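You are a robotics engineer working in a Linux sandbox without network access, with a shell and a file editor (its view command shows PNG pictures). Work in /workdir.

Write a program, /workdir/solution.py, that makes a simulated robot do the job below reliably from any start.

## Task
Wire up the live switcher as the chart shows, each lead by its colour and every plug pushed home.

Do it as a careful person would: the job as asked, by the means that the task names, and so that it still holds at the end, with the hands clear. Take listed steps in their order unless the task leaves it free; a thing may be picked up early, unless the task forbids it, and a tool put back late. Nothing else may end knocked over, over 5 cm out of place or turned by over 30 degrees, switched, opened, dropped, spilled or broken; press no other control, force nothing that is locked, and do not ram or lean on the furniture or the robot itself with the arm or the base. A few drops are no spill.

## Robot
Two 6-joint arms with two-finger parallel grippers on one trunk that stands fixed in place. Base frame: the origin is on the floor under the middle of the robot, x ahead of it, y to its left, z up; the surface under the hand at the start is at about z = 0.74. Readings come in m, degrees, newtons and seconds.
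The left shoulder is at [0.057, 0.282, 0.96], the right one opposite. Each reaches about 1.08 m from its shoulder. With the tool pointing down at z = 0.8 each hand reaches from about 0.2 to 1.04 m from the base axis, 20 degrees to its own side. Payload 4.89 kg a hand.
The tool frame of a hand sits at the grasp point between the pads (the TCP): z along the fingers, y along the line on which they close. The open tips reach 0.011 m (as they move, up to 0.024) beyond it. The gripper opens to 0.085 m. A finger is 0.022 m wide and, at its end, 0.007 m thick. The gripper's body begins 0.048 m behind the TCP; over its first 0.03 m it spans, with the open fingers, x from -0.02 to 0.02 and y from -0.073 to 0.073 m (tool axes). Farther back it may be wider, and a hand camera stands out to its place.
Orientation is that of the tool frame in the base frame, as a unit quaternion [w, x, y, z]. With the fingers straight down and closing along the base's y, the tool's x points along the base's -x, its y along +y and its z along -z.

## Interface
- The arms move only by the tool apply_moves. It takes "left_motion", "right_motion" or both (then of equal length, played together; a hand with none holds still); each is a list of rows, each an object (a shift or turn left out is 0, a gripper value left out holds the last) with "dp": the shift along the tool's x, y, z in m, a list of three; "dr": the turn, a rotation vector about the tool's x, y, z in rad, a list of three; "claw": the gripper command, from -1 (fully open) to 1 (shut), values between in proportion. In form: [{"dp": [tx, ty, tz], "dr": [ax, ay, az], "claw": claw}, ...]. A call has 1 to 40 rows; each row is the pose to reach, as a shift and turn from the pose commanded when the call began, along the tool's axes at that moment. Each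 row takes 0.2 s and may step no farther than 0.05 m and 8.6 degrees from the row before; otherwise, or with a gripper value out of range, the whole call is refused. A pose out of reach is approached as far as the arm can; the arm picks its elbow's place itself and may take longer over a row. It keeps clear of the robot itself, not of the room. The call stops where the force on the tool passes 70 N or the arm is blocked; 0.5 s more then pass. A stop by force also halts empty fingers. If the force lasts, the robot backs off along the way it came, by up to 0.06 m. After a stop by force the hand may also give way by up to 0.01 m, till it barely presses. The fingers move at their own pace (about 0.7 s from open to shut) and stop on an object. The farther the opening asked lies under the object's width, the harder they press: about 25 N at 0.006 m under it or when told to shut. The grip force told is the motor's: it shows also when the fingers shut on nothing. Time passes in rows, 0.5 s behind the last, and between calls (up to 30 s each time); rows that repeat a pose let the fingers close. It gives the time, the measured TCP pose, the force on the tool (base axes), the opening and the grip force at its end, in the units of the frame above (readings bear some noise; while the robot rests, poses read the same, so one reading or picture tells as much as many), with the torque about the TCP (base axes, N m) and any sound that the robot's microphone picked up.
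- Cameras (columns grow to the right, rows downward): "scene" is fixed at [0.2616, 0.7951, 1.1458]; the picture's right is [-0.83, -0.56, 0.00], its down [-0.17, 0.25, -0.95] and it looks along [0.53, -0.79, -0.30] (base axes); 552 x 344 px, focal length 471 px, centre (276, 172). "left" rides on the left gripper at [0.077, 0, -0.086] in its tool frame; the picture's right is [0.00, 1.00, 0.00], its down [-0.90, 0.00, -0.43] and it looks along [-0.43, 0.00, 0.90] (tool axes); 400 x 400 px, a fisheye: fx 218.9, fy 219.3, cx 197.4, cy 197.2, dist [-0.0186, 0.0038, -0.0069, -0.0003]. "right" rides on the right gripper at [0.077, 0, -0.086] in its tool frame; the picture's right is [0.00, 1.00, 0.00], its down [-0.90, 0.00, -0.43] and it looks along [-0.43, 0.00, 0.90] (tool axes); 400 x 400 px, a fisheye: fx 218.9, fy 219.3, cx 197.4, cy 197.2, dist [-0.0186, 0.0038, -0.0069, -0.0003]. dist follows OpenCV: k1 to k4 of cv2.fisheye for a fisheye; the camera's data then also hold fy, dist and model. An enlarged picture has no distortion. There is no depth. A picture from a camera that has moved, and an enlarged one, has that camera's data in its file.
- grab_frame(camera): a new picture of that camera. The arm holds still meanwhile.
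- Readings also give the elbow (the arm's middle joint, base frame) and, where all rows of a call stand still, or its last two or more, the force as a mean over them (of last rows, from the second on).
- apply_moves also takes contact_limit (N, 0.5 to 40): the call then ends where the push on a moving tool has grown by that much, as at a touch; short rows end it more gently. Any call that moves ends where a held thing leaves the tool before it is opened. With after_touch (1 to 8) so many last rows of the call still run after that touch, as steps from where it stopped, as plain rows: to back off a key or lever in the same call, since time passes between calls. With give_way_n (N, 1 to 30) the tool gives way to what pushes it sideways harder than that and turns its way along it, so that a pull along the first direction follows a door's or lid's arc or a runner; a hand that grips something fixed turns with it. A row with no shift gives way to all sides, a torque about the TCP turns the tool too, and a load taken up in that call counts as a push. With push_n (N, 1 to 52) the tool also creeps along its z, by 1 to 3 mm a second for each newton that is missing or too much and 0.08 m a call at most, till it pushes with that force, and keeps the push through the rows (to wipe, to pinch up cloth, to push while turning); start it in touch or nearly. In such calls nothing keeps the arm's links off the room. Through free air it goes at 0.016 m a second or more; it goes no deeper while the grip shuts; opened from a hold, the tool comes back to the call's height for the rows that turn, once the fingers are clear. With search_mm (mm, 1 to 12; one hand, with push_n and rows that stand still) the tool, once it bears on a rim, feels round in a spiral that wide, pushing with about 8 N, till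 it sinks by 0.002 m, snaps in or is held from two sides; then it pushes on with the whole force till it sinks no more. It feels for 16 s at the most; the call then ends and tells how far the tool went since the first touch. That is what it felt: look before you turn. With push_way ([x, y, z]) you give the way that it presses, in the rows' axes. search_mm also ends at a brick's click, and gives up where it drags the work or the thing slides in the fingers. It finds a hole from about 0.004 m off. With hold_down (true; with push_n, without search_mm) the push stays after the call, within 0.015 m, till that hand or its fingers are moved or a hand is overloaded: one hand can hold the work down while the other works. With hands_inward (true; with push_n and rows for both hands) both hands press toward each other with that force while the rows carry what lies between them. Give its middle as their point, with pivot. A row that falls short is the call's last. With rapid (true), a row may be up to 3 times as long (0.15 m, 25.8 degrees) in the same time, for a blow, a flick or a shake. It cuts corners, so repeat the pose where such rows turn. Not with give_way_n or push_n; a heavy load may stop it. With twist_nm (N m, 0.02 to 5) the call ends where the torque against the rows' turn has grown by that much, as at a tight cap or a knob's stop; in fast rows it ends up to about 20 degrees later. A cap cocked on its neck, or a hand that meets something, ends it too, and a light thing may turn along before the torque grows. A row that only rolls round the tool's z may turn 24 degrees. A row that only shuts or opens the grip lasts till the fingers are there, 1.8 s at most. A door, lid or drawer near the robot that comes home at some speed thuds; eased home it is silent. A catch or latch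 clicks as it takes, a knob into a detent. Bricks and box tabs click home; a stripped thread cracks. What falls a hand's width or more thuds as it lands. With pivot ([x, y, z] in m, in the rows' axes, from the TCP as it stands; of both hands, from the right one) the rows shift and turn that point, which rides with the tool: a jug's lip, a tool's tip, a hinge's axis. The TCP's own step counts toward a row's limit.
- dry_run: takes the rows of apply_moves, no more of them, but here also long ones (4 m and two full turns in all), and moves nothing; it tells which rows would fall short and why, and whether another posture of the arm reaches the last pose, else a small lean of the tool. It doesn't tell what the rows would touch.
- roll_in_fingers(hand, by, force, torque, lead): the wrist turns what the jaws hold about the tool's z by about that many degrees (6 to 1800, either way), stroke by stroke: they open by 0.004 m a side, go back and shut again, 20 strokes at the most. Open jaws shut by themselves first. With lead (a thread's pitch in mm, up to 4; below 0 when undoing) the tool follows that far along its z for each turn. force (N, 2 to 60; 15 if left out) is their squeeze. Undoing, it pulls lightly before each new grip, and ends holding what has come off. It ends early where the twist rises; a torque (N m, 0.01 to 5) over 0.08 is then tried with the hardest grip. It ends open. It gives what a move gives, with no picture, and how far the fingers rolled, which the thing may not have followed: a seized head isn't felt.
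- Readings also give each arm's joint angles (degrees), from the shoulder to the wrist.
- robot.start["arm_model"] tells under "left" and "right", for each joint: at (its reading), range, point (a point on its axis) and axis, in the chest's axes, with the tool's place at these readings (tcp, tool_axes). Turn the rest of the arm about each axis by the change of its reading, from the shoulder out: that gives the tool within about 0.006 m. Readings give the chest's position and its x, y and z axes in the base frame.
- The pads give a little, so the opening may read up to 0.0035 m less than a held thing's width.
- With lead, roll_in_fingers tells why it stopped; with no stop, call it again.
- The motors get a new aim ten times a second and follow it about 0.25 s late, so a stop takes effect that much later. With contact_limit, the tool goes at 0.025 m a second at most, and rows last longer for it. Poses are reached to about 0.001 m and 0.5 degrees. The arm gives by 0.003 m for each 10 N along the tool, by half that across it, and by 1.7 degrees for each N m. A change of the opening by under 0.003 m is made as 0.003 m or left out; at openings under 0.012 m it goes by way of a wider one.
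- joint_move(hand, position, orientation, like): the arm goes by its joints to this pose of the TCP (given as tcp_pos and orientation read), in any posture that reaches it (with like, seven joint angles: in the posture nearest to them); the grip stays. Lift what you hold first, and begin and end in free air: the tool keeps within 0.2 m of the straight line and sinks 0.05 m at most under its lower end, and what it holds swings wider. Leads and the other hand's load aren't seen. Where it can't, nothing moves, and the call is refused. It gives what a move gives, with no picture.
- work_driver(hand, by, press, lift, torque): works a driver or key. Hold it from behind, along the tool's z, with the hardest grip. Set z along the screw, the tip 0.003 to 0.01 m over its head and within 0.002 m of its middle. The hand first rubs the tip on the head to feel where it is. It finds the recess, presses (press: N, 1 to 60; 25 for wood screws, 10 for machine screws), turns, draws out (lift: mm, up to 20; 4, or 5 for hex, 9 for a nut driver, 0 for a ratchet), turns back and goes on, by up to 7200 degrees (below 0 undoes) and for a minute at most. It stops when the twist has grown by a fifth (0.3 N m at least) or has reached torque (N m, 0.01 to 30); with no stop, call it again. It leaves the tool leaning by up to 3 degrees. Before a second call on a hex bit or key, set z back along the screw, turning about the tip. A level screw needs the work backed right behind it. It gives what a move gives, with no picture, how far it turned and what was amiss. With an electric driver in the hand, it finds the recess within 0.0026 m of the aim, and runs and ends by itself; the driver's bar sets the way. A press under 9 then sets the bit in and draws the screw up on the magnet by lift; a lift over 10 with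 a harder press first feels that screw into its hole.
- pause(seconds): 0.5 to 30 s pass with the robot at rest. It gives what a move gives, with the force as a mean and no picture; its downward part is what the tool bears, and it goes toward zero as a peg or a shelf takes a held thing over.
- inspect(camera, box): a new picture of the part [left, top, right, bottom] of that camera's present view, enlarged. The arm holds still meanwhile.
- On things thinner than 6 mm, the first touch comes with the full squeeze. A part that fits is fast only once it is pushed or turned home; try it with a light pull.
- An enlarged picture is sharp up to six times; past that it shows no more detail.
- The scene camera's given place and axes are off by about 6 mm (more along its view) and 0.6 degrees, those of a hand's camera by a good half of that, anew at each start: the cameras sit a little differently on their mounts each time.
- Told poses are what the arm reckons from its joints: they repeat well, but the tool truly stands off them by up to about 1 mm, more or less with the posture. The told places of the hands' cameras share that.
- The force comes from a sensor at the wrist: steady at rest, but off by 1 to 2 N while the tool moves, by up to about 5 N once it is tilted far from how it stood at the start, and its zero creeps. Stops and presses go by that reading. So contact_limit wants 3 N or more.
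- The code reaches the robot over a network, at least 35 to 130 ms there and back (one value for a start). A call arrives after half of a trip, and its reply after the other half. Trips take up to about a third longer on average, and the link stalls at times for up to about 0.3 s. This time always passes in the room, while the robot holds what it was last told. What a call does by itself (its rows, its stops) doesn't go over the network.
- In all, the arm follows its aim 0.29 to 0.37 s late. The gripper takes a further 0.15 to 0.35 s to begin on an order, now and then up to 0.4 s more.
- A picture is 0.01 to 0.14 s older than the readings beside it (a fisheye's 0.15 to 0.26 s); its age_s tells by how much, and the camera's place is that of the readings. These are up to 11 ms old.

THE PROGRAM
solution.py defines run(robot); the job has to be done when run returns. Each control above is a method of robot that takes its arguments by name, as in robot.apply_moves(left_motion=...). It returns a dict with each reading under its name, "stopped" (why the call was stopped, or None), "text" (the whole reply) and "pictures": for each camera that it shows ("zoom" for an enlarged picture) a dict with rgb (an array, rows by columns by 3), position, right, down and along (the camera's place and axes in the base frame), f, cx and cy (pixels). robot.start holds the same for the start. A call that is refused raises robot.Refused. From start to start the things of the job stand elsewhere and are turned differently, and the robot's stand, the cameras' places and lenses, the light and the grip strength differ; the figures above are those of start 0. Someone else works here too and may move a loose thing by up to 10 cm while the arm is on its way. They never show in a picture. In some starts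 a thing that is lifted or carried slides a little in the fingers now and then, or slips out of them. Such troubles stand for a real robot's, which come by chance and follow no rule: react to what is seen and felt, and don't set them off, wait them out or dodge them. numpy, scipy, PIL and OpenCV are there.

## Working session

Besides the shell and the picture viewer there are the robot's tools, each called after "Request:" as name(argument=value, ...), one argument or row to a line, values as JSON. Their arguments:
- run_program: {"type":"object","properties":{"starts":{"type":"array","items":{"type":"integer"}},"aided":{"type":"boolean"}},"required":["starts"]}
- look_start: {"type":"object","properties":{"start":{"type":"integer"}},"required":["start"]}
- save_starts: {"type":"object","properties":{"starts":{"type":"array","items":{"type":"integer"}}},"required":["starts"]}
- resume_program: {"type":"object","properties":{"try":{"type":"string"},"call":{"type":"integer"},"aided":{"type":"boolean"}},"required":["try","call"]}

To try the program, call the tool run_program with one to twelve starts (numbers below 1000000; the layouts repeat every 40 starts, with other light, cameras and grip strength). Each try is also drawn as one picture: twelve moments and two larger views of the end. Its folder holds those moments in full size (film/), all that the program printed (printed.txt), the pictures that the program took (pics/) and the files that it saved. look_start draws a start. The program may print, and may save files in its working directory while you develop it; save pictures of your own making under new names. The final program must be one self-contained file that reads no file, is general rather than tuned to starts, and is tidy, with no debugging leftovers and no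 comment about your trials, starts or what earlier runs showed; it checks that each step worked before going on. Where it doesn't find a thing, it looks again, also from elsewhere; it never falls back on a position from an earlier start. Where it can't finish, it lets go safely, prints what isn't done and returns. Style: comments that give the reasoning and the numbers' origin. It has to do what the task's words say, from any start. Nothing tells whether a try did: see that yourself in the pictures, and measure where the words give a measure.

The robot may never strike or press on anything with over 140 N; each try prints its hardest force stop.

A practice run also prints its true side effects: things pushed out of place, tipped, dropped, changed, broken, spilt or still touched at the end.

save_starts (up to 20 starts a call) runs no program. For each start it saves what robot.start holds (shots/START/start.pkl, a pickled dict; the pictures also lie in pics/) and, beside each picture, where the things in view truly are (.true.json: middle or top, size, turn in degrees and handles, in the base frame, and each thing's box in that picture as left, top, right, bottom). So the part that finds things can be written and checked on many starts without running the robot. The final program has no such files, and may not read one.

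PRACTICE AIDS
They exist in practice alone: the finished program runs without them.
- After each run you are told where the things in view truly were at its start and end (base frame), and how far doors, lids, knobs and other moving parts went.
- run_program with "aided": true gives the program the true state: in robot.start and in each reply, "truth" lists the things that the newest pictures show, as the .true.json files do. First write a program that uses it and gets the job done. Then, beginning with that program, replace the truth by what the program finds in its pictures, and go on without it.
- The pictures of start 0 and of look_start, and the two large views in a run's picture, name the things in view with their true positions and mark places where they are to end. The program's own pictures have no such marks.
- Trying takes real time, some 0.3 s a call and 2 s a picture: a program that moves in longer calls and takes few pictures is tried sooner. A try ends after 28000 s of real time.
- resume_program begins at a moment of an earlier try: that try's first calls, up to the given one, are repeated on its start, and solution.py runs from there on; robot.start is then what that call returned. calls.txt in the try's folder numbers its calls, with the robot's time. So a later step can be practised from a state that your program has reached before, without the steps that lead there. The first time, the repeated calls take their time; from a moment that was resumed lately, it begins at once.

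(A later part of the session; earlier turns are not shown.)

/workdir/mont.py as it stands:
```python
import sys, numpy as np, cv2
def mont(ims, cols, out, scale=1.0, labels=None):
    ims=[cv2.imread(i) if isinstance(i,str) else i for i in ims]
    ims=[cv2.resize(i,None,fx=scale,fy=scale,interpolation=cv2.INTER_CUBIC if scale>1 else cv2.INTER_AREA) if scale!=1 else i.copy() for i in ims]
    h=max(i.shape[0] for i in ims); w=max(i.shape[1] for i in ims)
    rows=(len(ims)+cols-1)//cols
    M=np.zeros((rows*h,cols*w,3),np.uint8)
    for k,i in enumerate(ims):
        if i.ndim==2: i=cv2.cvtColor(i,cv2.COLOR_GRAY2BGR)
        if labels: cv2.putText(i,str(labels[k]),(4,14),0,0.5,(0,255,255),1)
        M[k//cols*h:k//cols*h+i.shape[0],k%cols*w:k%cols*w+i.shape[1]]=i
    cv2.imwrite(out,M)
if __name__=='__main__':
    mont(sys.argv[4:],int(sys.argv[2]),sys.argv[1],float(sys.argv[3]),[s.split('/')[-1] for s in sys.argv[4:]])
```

View /workdir/v/a.png

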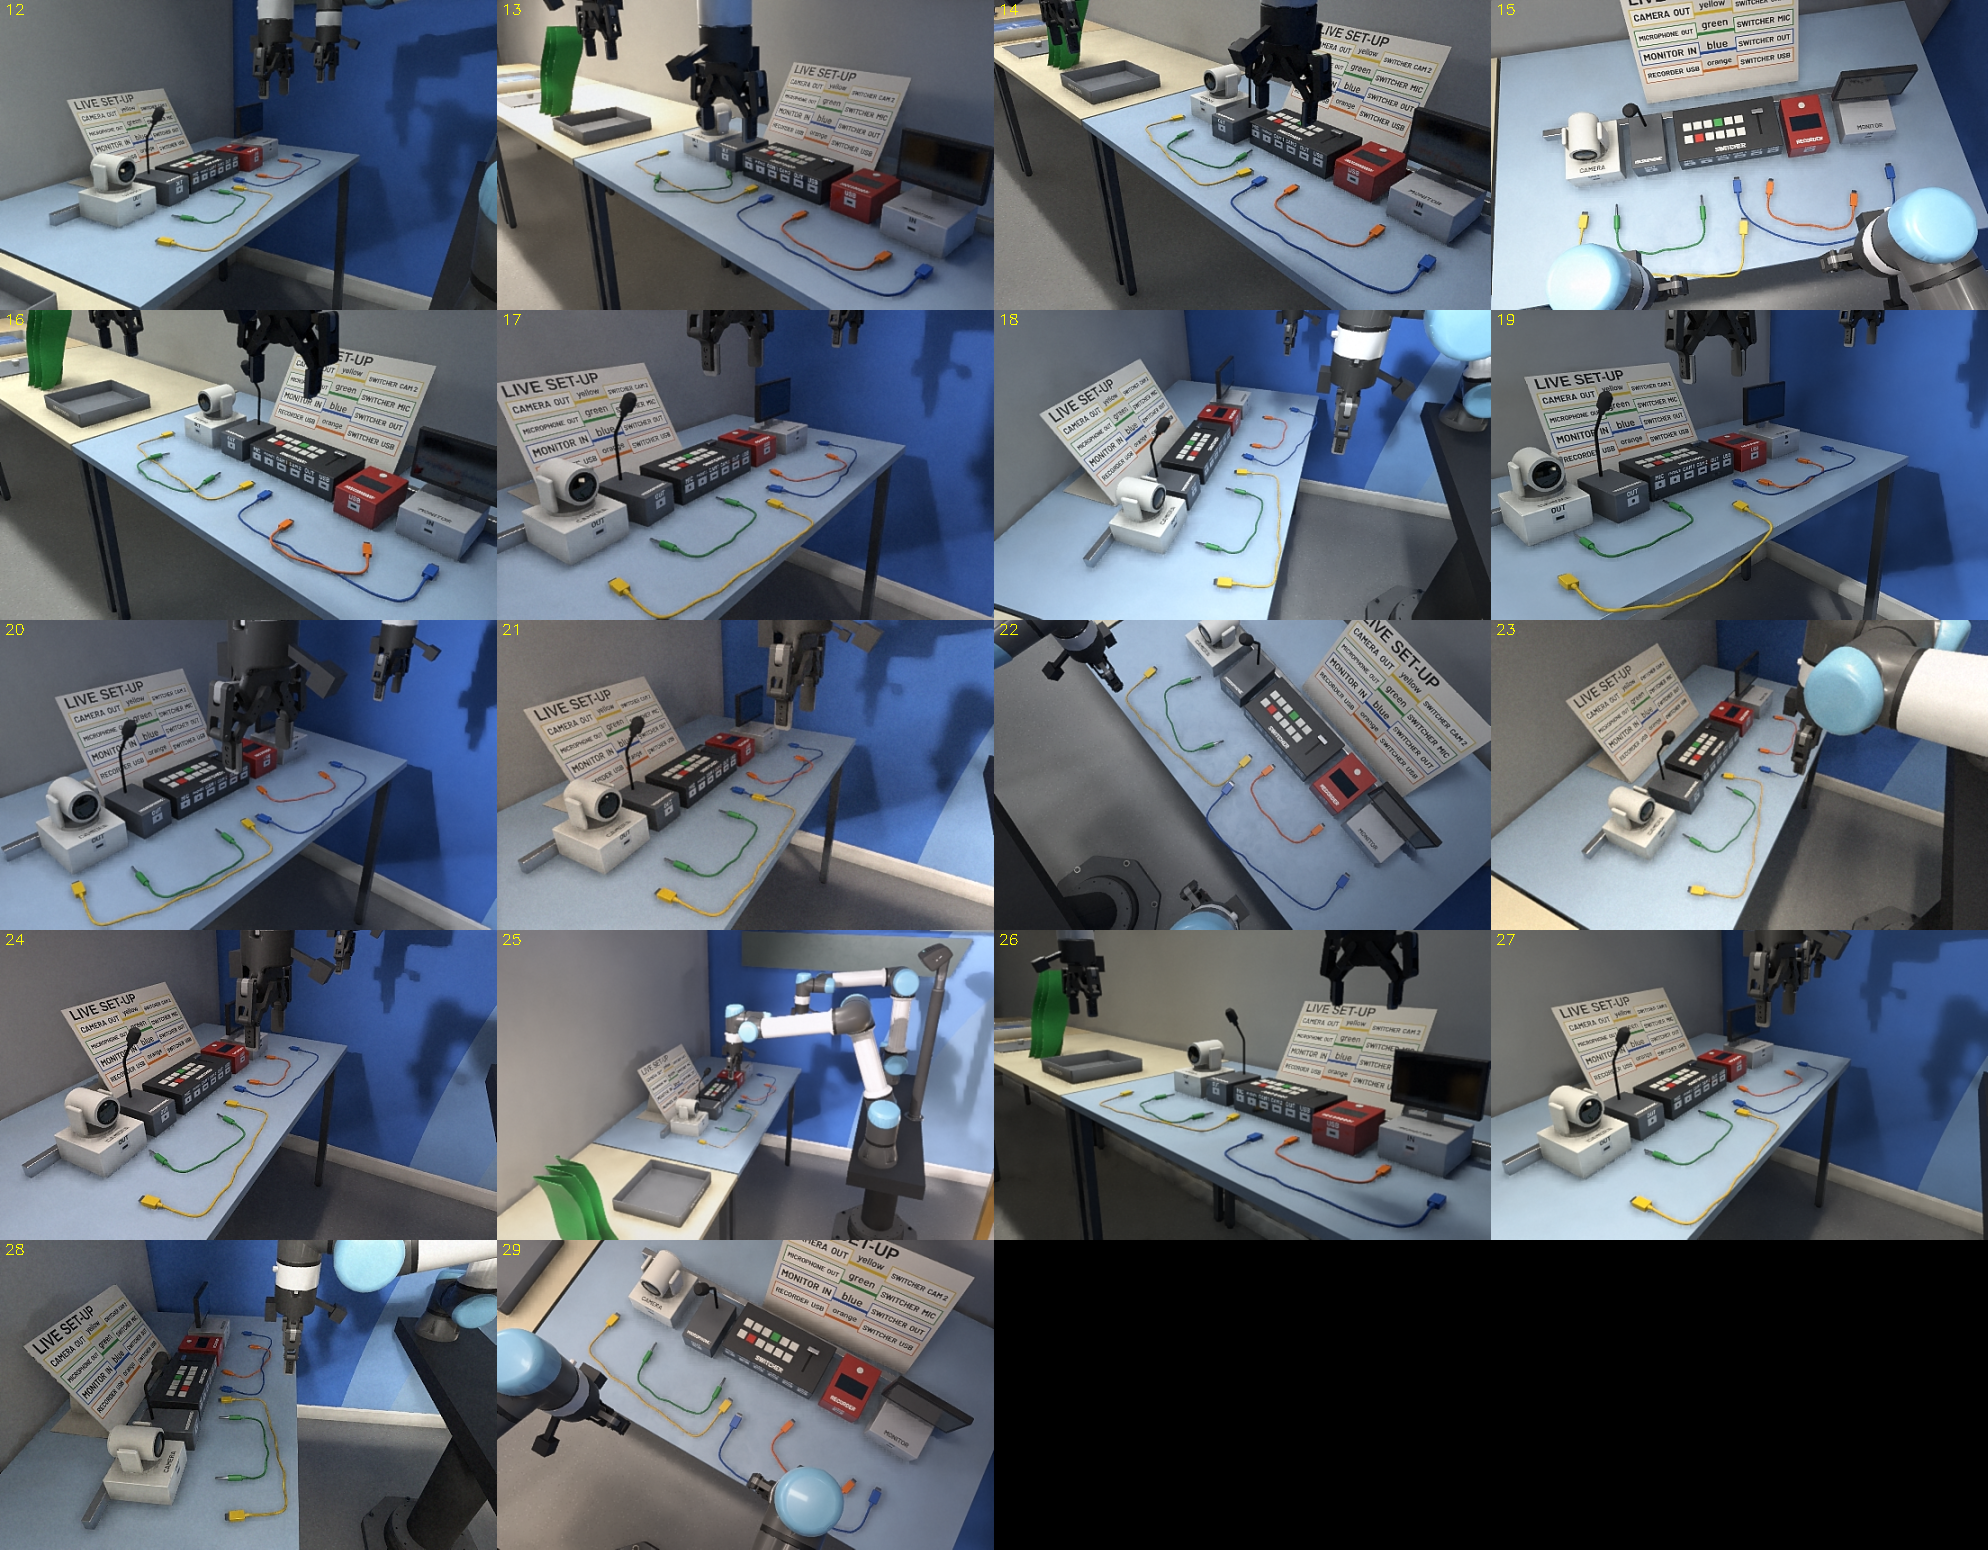

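```bash
cd /workdir; cat > lib0.py <<'E'
import numpy as np, cv2, pickle
from scipy.spatial.transform import Rotation as Rot
def Rq(q): return Rot.from_quat([q[1],q[2],q[3],q[0]]).as_matrix()
DOWN=np.diag([-1.,1,-1])
def tool(yaw=0,pitch=0):
    return Rot.from_euler('z',yaw,degrees=True).as_matrix()@Rot.from_euler('y',-pitch,degrees=True).as_matrix()@DOWN
class B:
    def __init__(s,robot):
        s.r=robot; s.last=robot.start; s.n=0
    def pose(s,h): return np.array(s.last[h+'_tcp_pos']),Rq(s.last[h+'_orientation'])
    def go(s,h,p,R=None,claw=None,step=0.04,**kw):
        p0,R0=s.pose(h); R=R0 if R is None else R
        dp=R0.T@(np.array(p)-p0); dr=Rot.from_matrix(R0.T@R).as_rotvec()
        n=int(max(1,np.ceil(np.linalg.norm(dp)/step),np.ceil(np.degrees(np.linalg.norm(dr))/7)))
        rows=[{'dp':list(dp*k/n),'dr':list(dr*k/n)} for k in range(1,n+1)]
        if claw is not None:
            for r in rows: r['claw']=claw
        s.last=s.r.apply_moves(**{h+'_motion':rows},**kw)
        return s.last
    def pic(s,c): 
        r=s.r.grab_frame(camera=c); return r['pictures'][c]
    def zoom(s,c,box):
        r=s.r.inspect(camera=c,box=[int(b) for b in box]); return r['pictures']['zoom']
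def proj(c,P):
    d=np.array(P)-c['position']; x,y,z=d@c['right'],d@c['down'],d@c['along']
    if 'dist' in c:
        r=np.hypot(x,y); t=np.arctan2(r,z); k=c['dist']; td=t*(1+k[0]*t**2+k[1]*t**4+k[2]*t**6+k[3]*t**8)
        return np.array([c['cx']+c['f']*td*x/r,c['cy']+c['fy']*td*y/r])
    return np.array([c['cx']+c['f']*x/z,c['cy']+c['f']*y/z])
E
cat lib0.py > solution.py; cat >> solution.py <<'E'
def run(robot):
    b=B(robot)
    print(robot.start['truth'])
    r=b.go('left',[0.70,0.05,0.95],tool(0,0))
    print(r.keys(), r['text'], r['pictures'].keys())
    c=b.pic('left')
    for P,w in [((1.1,-0.05,0.9),60),((0.792,0.056,0.746),25),((0.723,0.132,0.747),35),((0.694,-0.024,0.746),30),((0.772,-0.116,0.745),25)]:
        u,v=proj(c,P); z=b.zoom('left',[max(0,u-w),max(0,v-w),min(400,u+w),min(400,v+w)]); print({k:v for k,v in z.items() if k!='rgb'},z['rgb'].shape)
    r=b.go('left',[0.72,0.0,0.80],tool(0,45))
    c=b.pic('left')
    for P,w in [((0.85,-0.02,0.77),100),((0.85,0.06,0.77),35),((0.85,-0.02,0.77),35),((0.85,-0.1,0.77),35),((1.1,-0.05,0.9),80)]:
        u,v=proj(c,P); z=b.zoom('left',[max(0,u-w),max(0,v-w),min(400,u+w),min(400,v+w)]); print({k:v for k,v in z.items() if k!='rgb'},z['rgb'].shape)
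    r=b.go('left',[0.72,0.25,0.80],tool(0,45))
    c=b.pic('left')
    for P,w in [((0.83,0.172,0.77),35),((0.85,0.315,0.77),35)]:
        u,v=proj(c,P); z=b.zoom('left',[max(0,u-w),max(0,v-w),min(400,u+w),min(400,v+w)])
    r=b.go('left',[0.6,0.3,0.95],tool(0,0))
    r=b.go('right',[0.72,-0.3,0.80],tool(0,45))
    c=b.pic('right')
    for P,w in [((0.84,-0.223,0.77),35),((0.85,-0.37,0.77),35)]:
        u,v=proj(c,P); z=b.zoom('right',[max(0,u-w),max(0,v-w),min(400,u+w),min(400,v+w)])
    print(r['text'])
E
```

```text
(no output)
```

Request:
run_program(
  starts=[0],
  aided=true,
)

```text
start 0: the program ran to its end; ended at 12 s after 23 calls; force stops 0; side effects: none; picture: runs/003_start0/film.png
truly, at the start (base frame, m): yellow lead middle [0.72, 0.262, 0.743]; yellow plug middle [0.843, 0.443, 0.746], turned -97.0 degrees; yellow plug middle [0.792, 0.056, 0.746], turned -97.0 degrees; green lead middle [0.66, 0.249, 0.744]; green plug middle [0.749, 0.338, 0.747], turned -101.0 degrees; green plug middle [0.723, 0.132, 0.747], turned -101.0 degrees; blue lead middle [0.65, -0.238, 0.743]; blue plug middle [0.694, -0.024, 0.746], turned -74.0 degrees; blue plug middle [0.799, -0.399, 0.746], turned -75.0 degrees; orange lead middle [0.679, -0.197, 0.743]; orange plug middle [0.772, -0.116, 0.745], turned -108.0 degrees; orange plug middle [0.712, -0.318, 0.745], turned -108.0 degrees; desk microphone middle [0.897, 0.172, 0.872], turned -86.0 degrees; remote camera middle [0.92, 0.315, 0.817], turned -90.0 degrees; recorder middle [0.909, -0.223, 0.775], turned -92.0 degrees; monitor middle [0.919, -0.37, 0.842], turned -90.0 degrees
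truly, at the end (base frame, m): yellow lead middle [0.72, 0.262, 0.743]; yellow plug middle [0.843, 0.443, 0.746], turned -97.0 degrees; yellow plug middle [0.792, 0.056, 0.746], turned -97.0 degrees; green lead middle [0.66, 0.249, 0.744]; green plug middle [0.749, 0.338, 0.747], turned -101.0 degrees; green plug middle [0.723, 0.132, 0.747], turned -101.0 degrees; blue lead middle [0.65, -0.238, 0.743]; blue plug middle [0.694, -0.024, 0.746], turned -74.0 degrees; blue plug middle [0.799, -0.399, 0.746], turned -75.0 degrees; orange lead middle [0.679, -0.197, 0.743]; orange plug middle [0.772, -0.116, 0.745], turned -108.0 degrees; orange plug middle [0.712, -0.318, 0.745], turned -108.0 degrees; recorder middle [0.909, -0.223, 0.775], turned -92.0 degrees; monitor middle [0.919, -0.37, 0.842], turned -90.0 degrees; switcher middle [0.919, -0.02, 0.78], turned -90.0 degrees; remote camera middle [0.92, 0.315, 0.817], turned -90.0 degrees
.0e-04]), 'down': array([ 0.902 , -0.0024,  0.4318]), 'along': array([ 0.4318, -0.0016, -0.902 ]), 'f': 1274.5, 'cx': 542.6, 'cy': 479.2, 'age_s': 0.174} (400, 400, 3)
{'position': array([0.6225, 0.0499, 1.0361]), 'right': array([ 3.e-03,  1.e+00, -5.e-04]), 'down': array([ 0.9021, -0.0025,  0.4315]), 'along': array([ 0.4315, -0.0018, -0.9021]), 'f': 1338.8, 'cx': 894.9, 'cy': 158.7, 'age_s': 0.167} (400, 400, 3)
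{'position': array([ 6.051e-01, -6.000e-04,  8.073e-01]), 'right': array([ 0.0014,  1.    , -0.0051]), 'down': array([0.3304, 0.0043, 0.9439]), 'along': array([ 0.9439, -0.003 , -0.3304]), 'f': 333.7, 'cx': 241.8, 'cy': 108.7, 'age_s': 0.162} (400, 400, 3)
{'position': array([ 6.051e-01, -6.000e-04,  8.072e-01]), 'right': array([ 0.0014,  1.    , -0.005 ]), 'down': array([0.3302, 0.0042, 0.944 ]), 'along': array([ 0.944 , -0.003 , -0.3302]), 'f': 1099.4, 'cx': -89.0, 'cy': -20.4, 'age_s': 0.165} (400, 400, 3)
{'position': array([ 6.051e-01, -7.000e-04,  8.072e-01]), 'right': array([ 0.0015,  1.    , -0.0049]), 'down': array([0.3301, 0.0041, 0.944 ]), 'along': array([ 0.944 , -0.003 , -0.3301]), 'f': 1169.0, 'cx': 299.8, 'cy': -25.6, 'age_s': 0.182} (400, 400, 3)
{'position': array([ 6.051e-01, -6.000e-04,  8.071e-01]), 'right': array([ 0.0014,  1.    , -0.0048]), 'down': array([0.3301, 0.004 , 0.944 ]), 'along': array([ 0.944 , -0.003 , -0.3301]), 'f': 979.4, 'cx': 620.5, 'cy': 2.8, 'age_s': 0.185} (400, 400, 3)
{'position': array([ 6.051e-01, -6.000e-04,  8.071e-01]), 'right': array([ 0.0014,  1.    , -0.0048]), 'down': array([0.33  , 0.0041, 0.944 ]), 'along': array([ 0.944, -0.003, -0.33 ]), 'f': 311.3, 'cx': 258.4, 'cy': -47.3, 'age_s': 0.188} (400, 400, 3)
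t: 11.6
left_tcp_pos: [0.5997, 0.2992, 0.9502]
left_orientation: [0.001, -0.002, 1.0, -0.001]
left_wrist_force: [0.0, -0.7, -0.3]
left_torque: [0.11, 0.03, -0.01]
left_finger_gap: 0.0851
left_grip_force: 0.1
left_joint angles: [-1.4, 12.2, 0.0, 105.7, 117.9, 89.9, -1.3]
left_elbow: [0.15, 0.415, 1.3751]
right_tcp_pos: [0.7196, -0.2997, 0.8004]
right_orientation: [0.379, 0.0, 0.926, -0.001]
right_wrist_force: [-1.6, 0.6, -0.1]
right_torque: [-0.12, -0.22, -0.08]
right_finger_gap: 0.0851
right_grip_force: 0.1
right_joint angles: [-1.6, 42.5, 0.0, 118.4, 205.5, 88.9, -1.2]
right_elbow: [0.3471, -0.4211, 1.2731]
right joints allow a turn about the tool's z of: [170.0, -170.0]
chest position: [0.0002, -0.0002, 0.9602]
chest axes: [[1.0, 0.0, -0.0002], [0.0, 1.0, 0.0001], [0.0002, -0.0001, 1.0]]
```

```bash
cd /workdir; ls runs/003_start0 runs/003_start0/pics; cat runs/003_start0/calls.txt; head -c 6000 runs/003_start0/printed.txt | cut -c1-400 | head -50; python3 mont.py v/a.png 5 1 runs/003_start0/pics/*.png
```

```text
runs/003_start0:
calls.txt
film
film.png
pics
printed.txt
solution.py

runs/003_start0/pics:
000_left.json
000_left.png
000_right.json
000_right.png
000_scene.json
000_scene.png
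002_left.json
002_left.png
003_zoom.json
003_zoom.png
004_zoom.json
004_zoom.png
005_zoom.json
005_zoom.png
006_zoom.json
006_zoom.png
007_zoom.json
007_zoom.png
009_left.json
009_left.png
010_zoom.json
010_zoom.png
011_zoom.json
011_zoom.png
012_zoom.json
012_zoom.png
013_zoom.json
013_zoom.png
014_zoom.json
014_zoom.png
017_left.json
017_left.png
018_zoom.json
018_zoom.png
019_zoom.json
019_zoom.png
023_right.json
023_right.png
024_zoom.json
024_zoom.png
025_zoom.json
025_zoom.png
1 2.1 s apply_moves
2 2.2 s grab_frame
3 2.2 s inspect
4 2.3 s inspect
5 2.4 s inspect
6 2.4 s inspect
7 2.5 s inspect
8 4.6 s apply_moves
9 4.7 s grab_frame
10 4.8 s inspect
11 4.8 s inspect
12 4.9 s inspect
13 5.0 s inspect
14 5.0 s inspect
15 7.2 s apply_moves
16 7.2 s grab_frame
17 7.3 s inspect
18 7.3 s inspect
19 9.5 s apply_moves
20 11.6 s apply_moves
21 11.7 s grab_frame
22 11.7 s inspect
23 11.8 s inspect
[{'name': 'yellow lead', 'centre': [0.72, 0.262, 0.743], 'corners': [[0.769, 0.059, 0.746], [0.819, 0.446, 0.746], [0.742, 0.449, 0.743], [0.688, 0.081, 0.743]], 'top_z': 0.746}, {'name': 'yellow plug', 'centre': [0.843, 0.443, 0.746], 'size': [0.02, 0.012, 0.051], 'yaw': -97.0, 'tilt': 90, 'foot_top_z': [0.74, 0.752]}, {'name': 'yellow plug', 'centre': [0.792, 0.056, 0.746], 'size': [0.02, 0.012,
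dict_keys(['stopped', 'text', 't', 'left_tcp_pos', 'left_orientation', 'left_wrist_force', 'left_torque', 'left_finger_gap', 'left_grip_force', 'left_joint angles', 'left_elbow', 'right_tcp_pos', 'right_orientation', 'right_wrist_force', 'right_torque', 'right_finger_gap', 'right_grip_force', 'right_joint angles', 'right_elbow', "left joints allow a turn about the tool's z of", 'chest position', '
left_tcp_pos: [0.6997, 0.0501, 0.9497]
left_orientation: [-0.001, 0.001, 1.0, 0.001]
left_wrist_force: [-0.2, -0.4, 0.1]
left_torque: [0.05, -0.01, 0.0]
left_finger_gap: 0.0851
left_grip_force: 0.0
left_joint angles: [19.6, 36.2, 0.0, 70.2, 106.3, 90.1, 19.5]
left_elbow: [0.294, 0.3288, 1.303]
right_tcp_pos: [0.5716, -0.2283, 1.0229]
right_orientation: [0.0, 0.001, 1.0, 0.0]
right_wrist_force: [0.4, 0.0, 0.2]
right_torque: [-0.01, 0.04, 0.0]
right_finger_gap: 0.0851
right_grip_force: 0.1
right_joint angles: [6.4, 7.5, 0.0, 99.7, 107.2, 90.0, 6.5]
right_elbow: [0.1141, -0.4069, 1.3809]
left joints allow a turn about the tool's z of: [190.0, -150.0]
chest position: [0.0002, -0.0002, 0.9602]
chest axes: [[1.0, -0.0001, -0.0001], [0.0001, 1.0, 0.0001], [0.0001, -0.0001, 1.0]] dict_keys([])
{'position': array([0.6227, 0.05  , 1.0362]), 'right': array([2.9e-03, 1.0e+00, 6.0e-04]), 'down': array([ 0.9024, -0.0029,  0.4309]), 'along': array([ 4.309e-01, -8.000e-04, -9.024e-01]), 'f': 387.0, 'cx': 355.0, 'cy': -237.3, 'age_s': 0.184} (400, 400, 3)
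{'position': array([0.6227, 0.0501, 1.0363]), 'right': array([2.8e-03, 1.0e+00, 2.0e-04]), 'down': array([ 0.9022, -0.0027,  0.4314]), 'along': array([ 0.4314, -0.0012, -0.9022]), 'f': 1492.2, 'cx': 174.6, 'cy': 76.2, 'age_s': 0.177} (400, 400, 3)
{'position': array([0.6227, 0.0501, 1.0364]), 'right': array([ 2.8e-03,  1.0e+00, -2.0e-04]), 'down': array([ 0.902 , -0.0025,  0.4317]), 'along': array([ 0.4317, -0.0015, -0.902 ]), 'f': 1112.2, 'cx': -110.8, 'cy': 335.5, 'age_s': 0.18} (400, 400, 3)
{'position': array([0.6227, 0.0501, 1.0363]), 'right': array([ 2.8e-03,  1.0e+00, -3.0e-04]), 'down': array([ 0.902 , -0.0024,  0.4318]), 'along': array([ 0.4318, -0.0016, -0.902 ]), 'f': 1274.5, 'cx': 542.6, 'cy': 479.2, 'age_s': 0.174} (400, 400, 3)
{'position': array([0.6225, 0.0499, 1.0361]), 'right': array([ 3.e-03,  1.e+00, -5.e-04]), 'down': array([ 0.9021, -0.0025,  0.4315]), 'along': array([ 0.4315, -0.0018, -0.9021]), 'f': 1338.8, 'cx': 894.9, 'cy': 158.7, 'age_s': 0.167} (400, 400, 3)
{'position': array([ 6.051e-01, -6.000e-04,  8.073e-01]), 'right': array([ 0.0014,  1.    , -0.0051]), 'down': array([0.3304, 0.0043, 0.9439]), 'along': array([ 0.9439, -0.003 , -0.3304]), 'f': 333.7, 'cx': 241.8, 'cy': 108.7, 'age_s': 0.162} (400, 400, 3)
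{'position': array([ 6.051e-01, -6.000e-04,  8.072e-01]), 'right': array([ 0.0014,  1.    , -0.005 ]), 'down': array([0.3302, 0.0042, 0.944 ]), 'along': array([ 0.944 , -0.003 , -0.3302]), 'f': 1099.4, 'cx': -89.0, 'cy': -20.4, 'age_s': 0.165} (400, 400, 3)
{'position': array([ 6.051e-01, -7.000e-04,  8.072e-01]), 'right': array([ 0.0015,  1.    , -0.0049]), 'down': array([0.3301, 0.0041, 0.944 ]), 'along': array([ 0.944 , -0.003 , -0.3301]), 'f': 1169.0, 'cx': 299.8, 'cy': -25.6, 'age_s': 0.182} (400, 400, 3)
{'position': array([ 6.051e-01, -6.000e-04,  8.071e-01]), 'right': array([ 0.0014,  1.    , -0.0048]), 'down': array([0.3301, 0.004 , 0.944 ]), 'along': array([ 0.944 , -0.003 , -0.3301]), 'f': 979.4, 'cx': 620.5, 'cy': 2.8, 'age_s': 0.185} (400, 400, 3)
{'position': array([ 6.051e-01, -6.000e-04
```

View /workdir/v/a.png

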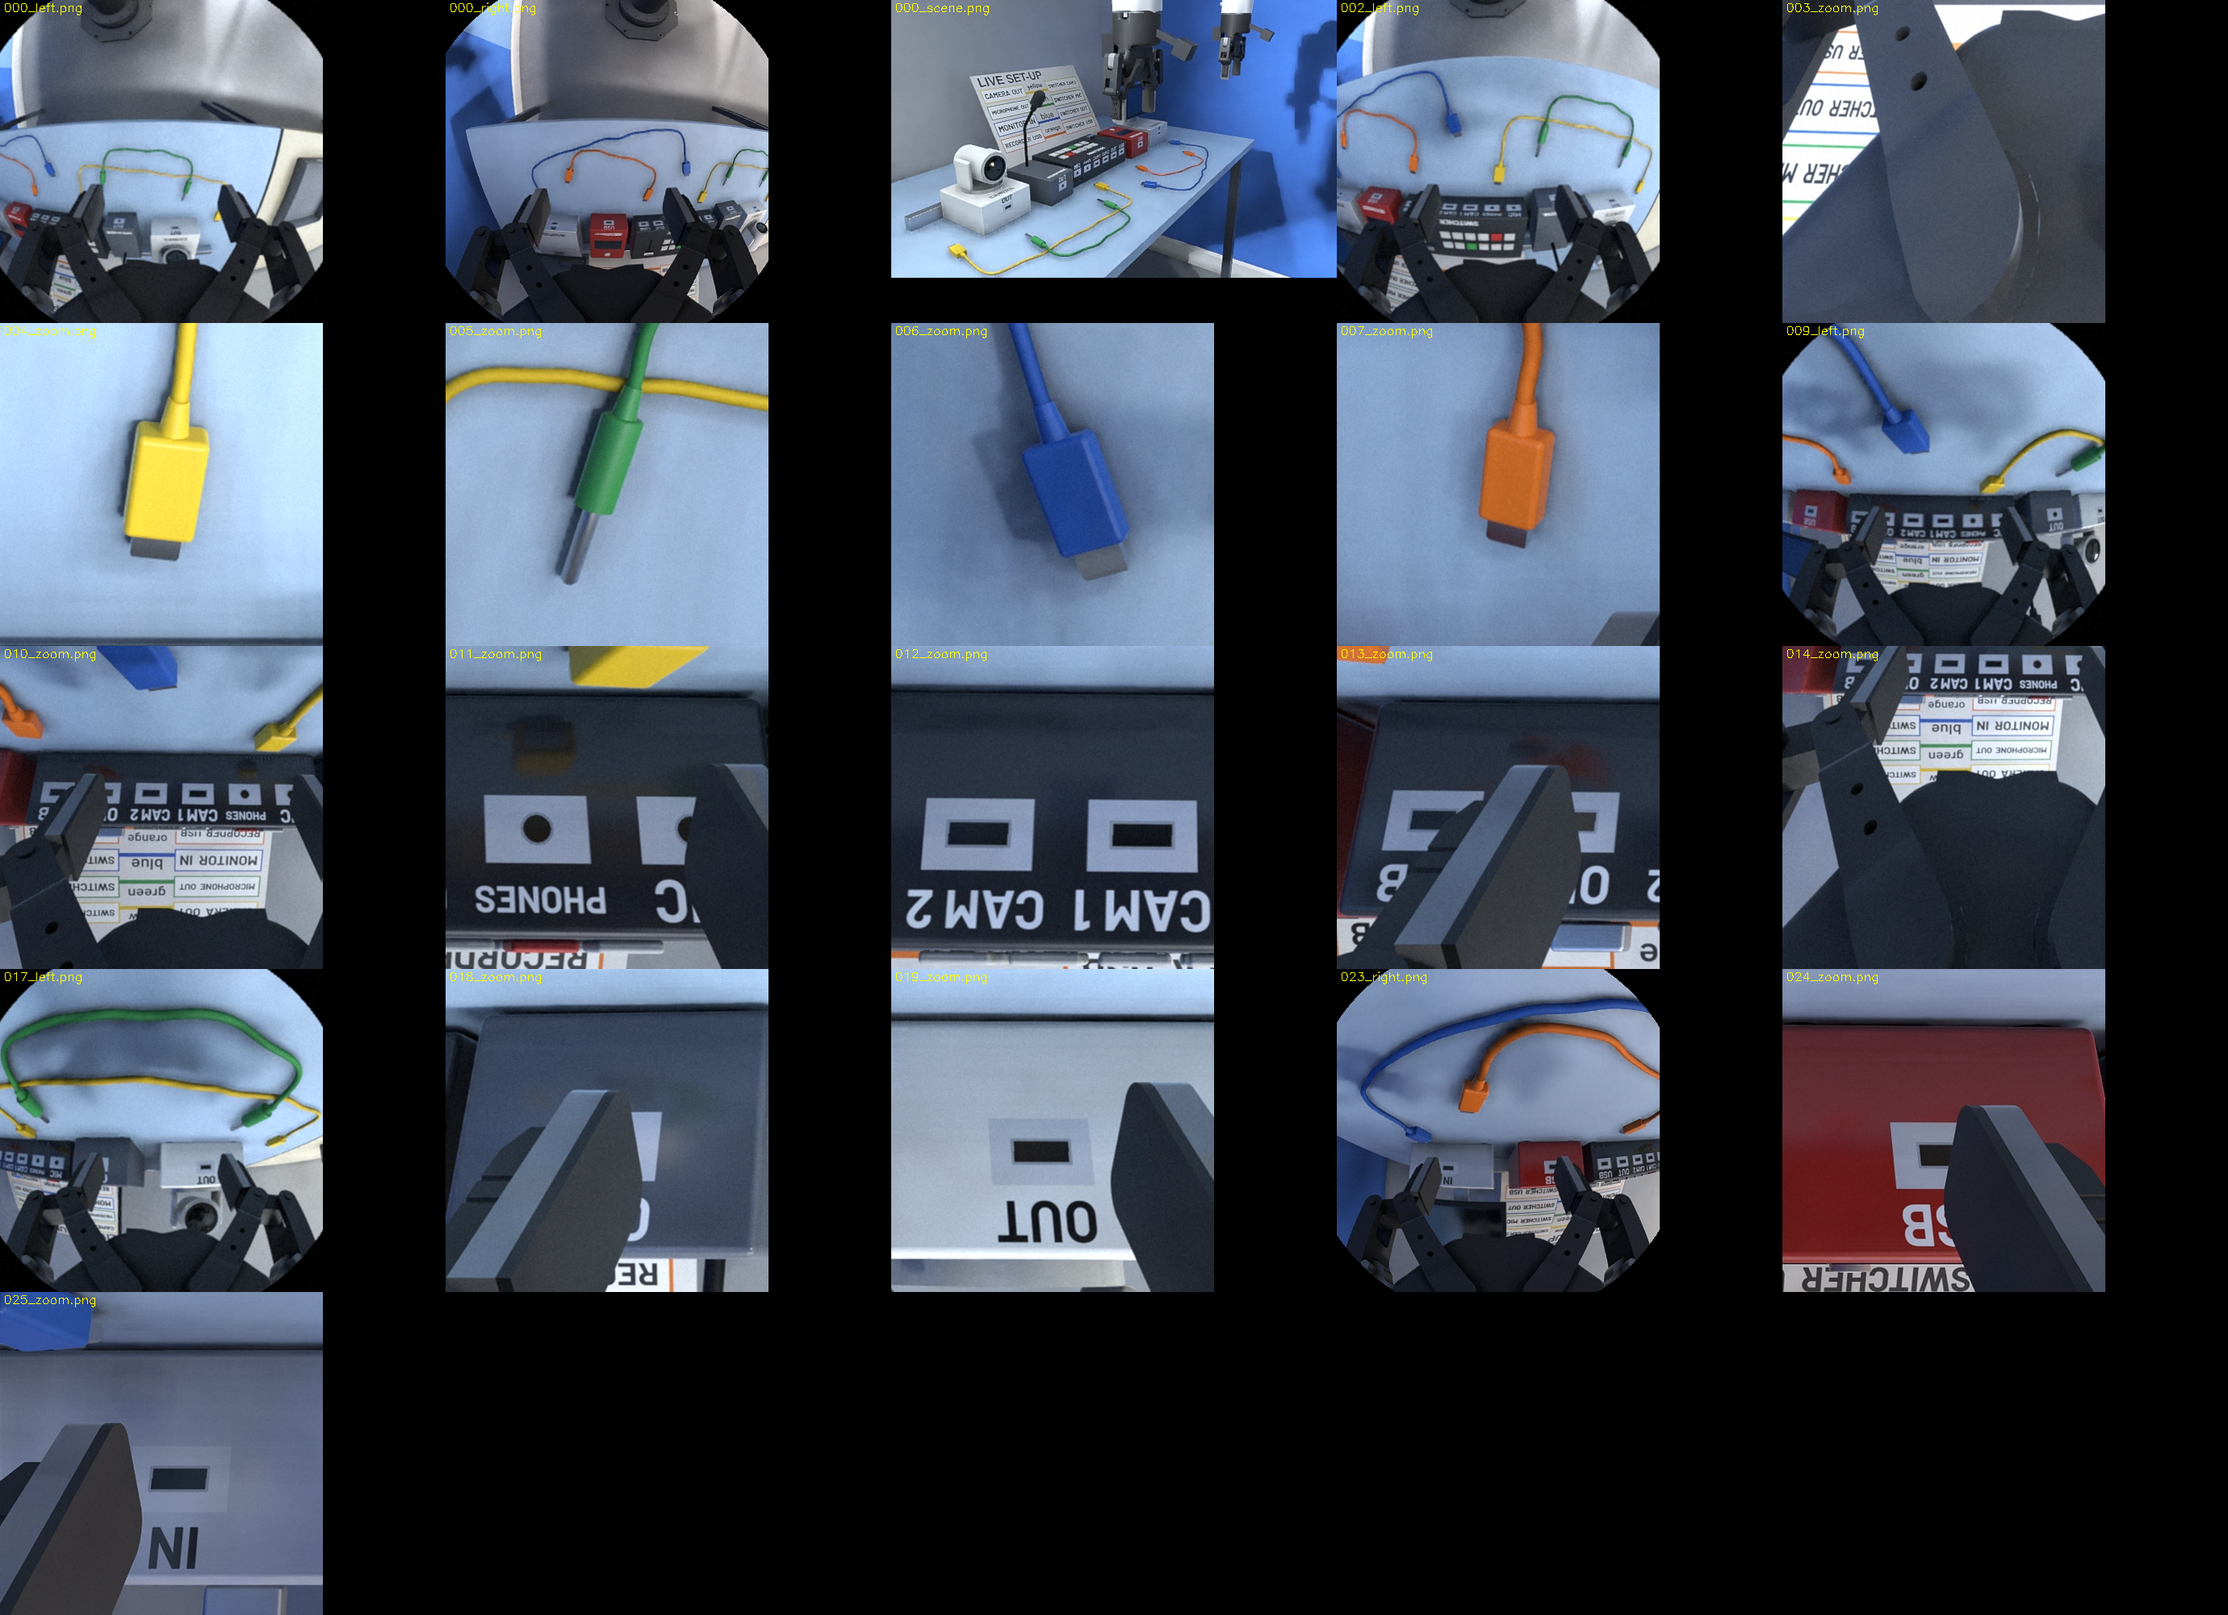

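```bash
cd /workdir; cat lib0.py > solution.py; cat >> solution.py <<'E'
def run(robot):
    b=B(robot); out=[]
    def Z(h,P,w,tag):
        c=b.pic(h); u,v=proj(c,P); z=b.zoom(h,[max(0,u-w),max(0,v-w),min(400,u+w),min(400,v+w)])
        out.append((tag,z,b.pose(h)))
    for h,socks in [('left',[('cam',0.85,0.315),('mic',0.828,0.168),('MIC',0.85,0.08),('CAM2',0.85,-0.04)]),('right',[('OUT',0.85,-0.08),('USB',0.85,-0.12),('rec',0.84,-0.22),('mon',0.85,-0.37)])]:
        b.go(h,[0.72,socks[0][2],0.85],tool(0,20))
        for n,x,y in socks:
            for d in [(-0.04,0,0.0),(-0.09,0.02,0.015),(-0.05,-0.02,0.04)]:
                b.go(h,np.array([x,y,0.785])+d,tool(0,20))
                Z(h,(x,y,0.78),35,n)
        b.go(h,[0.6,0.35 if h=='left' else -0.35,0.95],tool(0,0))
    for h,P in [('left',(0.792,0.056,0.746)),('left',(0.723,0.132,0.747)),('right',(0.772,-0.116,0.745))]:
        for d,yaw,pit in [((0.077,0,0.03),0,0),((-0.01,0,0.035),0,20),((0,0,0.035),70,20)]:
            if yaw: yaw=-yaw if h=='left' else yaw
            if d[0]>0.05: d=(0.02,0,0.04)
            b.go(h,np.array(P)+d+[-0.03*(yaw!=0),0,0],tool(yaw,pit))
            Z(h,P,50,'plug')
        b.go(h,[0.6,0.35 if h=='left' else -0.35,0.95],tool(0,0))
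    pickle.dump(out,open('geo.pkl','wb'))
E
```

```text
(no output)
```

Request:
run_program(
  starts=[0],
  aided=true,
)

```text
start 0: the program ran to its end; ended at 73 s after 106 calls; force stops 0; side effects: none; picture: runs/004_start0/film.png
truly, at the start (base frame, m): yellow lead middle [0.72, 0.262, 0.743]; yellow plug middle [0.843, 0.443, 0.746], turned -97.0 degrees; yellow plug middle [0.792, 0.056, 0.746], turned -97.0 degrees; green lead middle [0.66, 0.249, 0.744]; green plug middle [0.749, 0.338, 0.747], turned -101.0 degrees; green plug middle [0.723, 0.132, 0.747], turned -101.0 degrees; blue lead middle [0.65, -0.238, 0.743]; blue plug middle [0.694, -0.024, 0.746], turned -74.0 degrees; blue plug middle [0.799, -0.399, 0.746], turned -75.0 degrees; orange lead middle [0.679, -0.197, 0.743]; orange plug middle [0.772, -0.116, 0.745], turned -108.0 degrees; orange plug middle [0.712, -0.318, 0.745], turned -108.0 degrees; desk microphone middle [0.897, 0.172, 0.872], turned -86.0 degrees; remote camera middle [0.92, 0.315, 0.817], turned -90.0 degrees; recorder middle [0.909, -0.223, 0.775], turned -92.0 degrees; monitor middle [0.919, -0.37, 0.842], turned -90.0 degrees
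truly, at the end (base frame, m): yellow lead middle [0.72, 0.262, 0.743]; yellow plug middle [0.843, 0.443, 0.746], turned -97.0 degrees; yellow plug middle [0.792, 0.056, 0.746], turned -97.0 degrees; green lead middle [0.66, 0.249, 0.744]; green plug middle [0.749, 0.338, 0.747], turned -101.0 degrees; green plug middle [0.723, 0.132, 0.747], turned -101.0 degrees; blue lead middle [0.65, -0.238, 0.743]; blue plug middle [0.694, -0.024, 0.746], turned -74.0 degrees; blue plug middle [0.799, -0.399, 0.746], turned -75.0 degrees; orange lead middle [0.679, -0.197, 0.743]; orange plug middle [0.772, -0.116, 0.745], turned -108.0 degrees; orange plug middle [0.712, -0.318, 0.745], turned -108.0 degrees; monitor middle [0.919, -0.37, 0.842], turned -90.0 degrees; remote camera middle [0.92, 0.315, 0.817], turned -90.0 degrees; recorder middle [0.909, -0.223, 0.775], turned -92.0 degrees; desk microphone middle [0.897, 0.172, 0.872], turned -86.0 degrees
```

```bash
cd /workdir; d=$(ls -d runs/* | tail -1); ls $d; python3 mont.py v/a.png 6 0.8 $d/pics/*zoom.png
```

```text
calls.txt
film
film.png
geo.pkl
pics
printed.txt
solution.py
```

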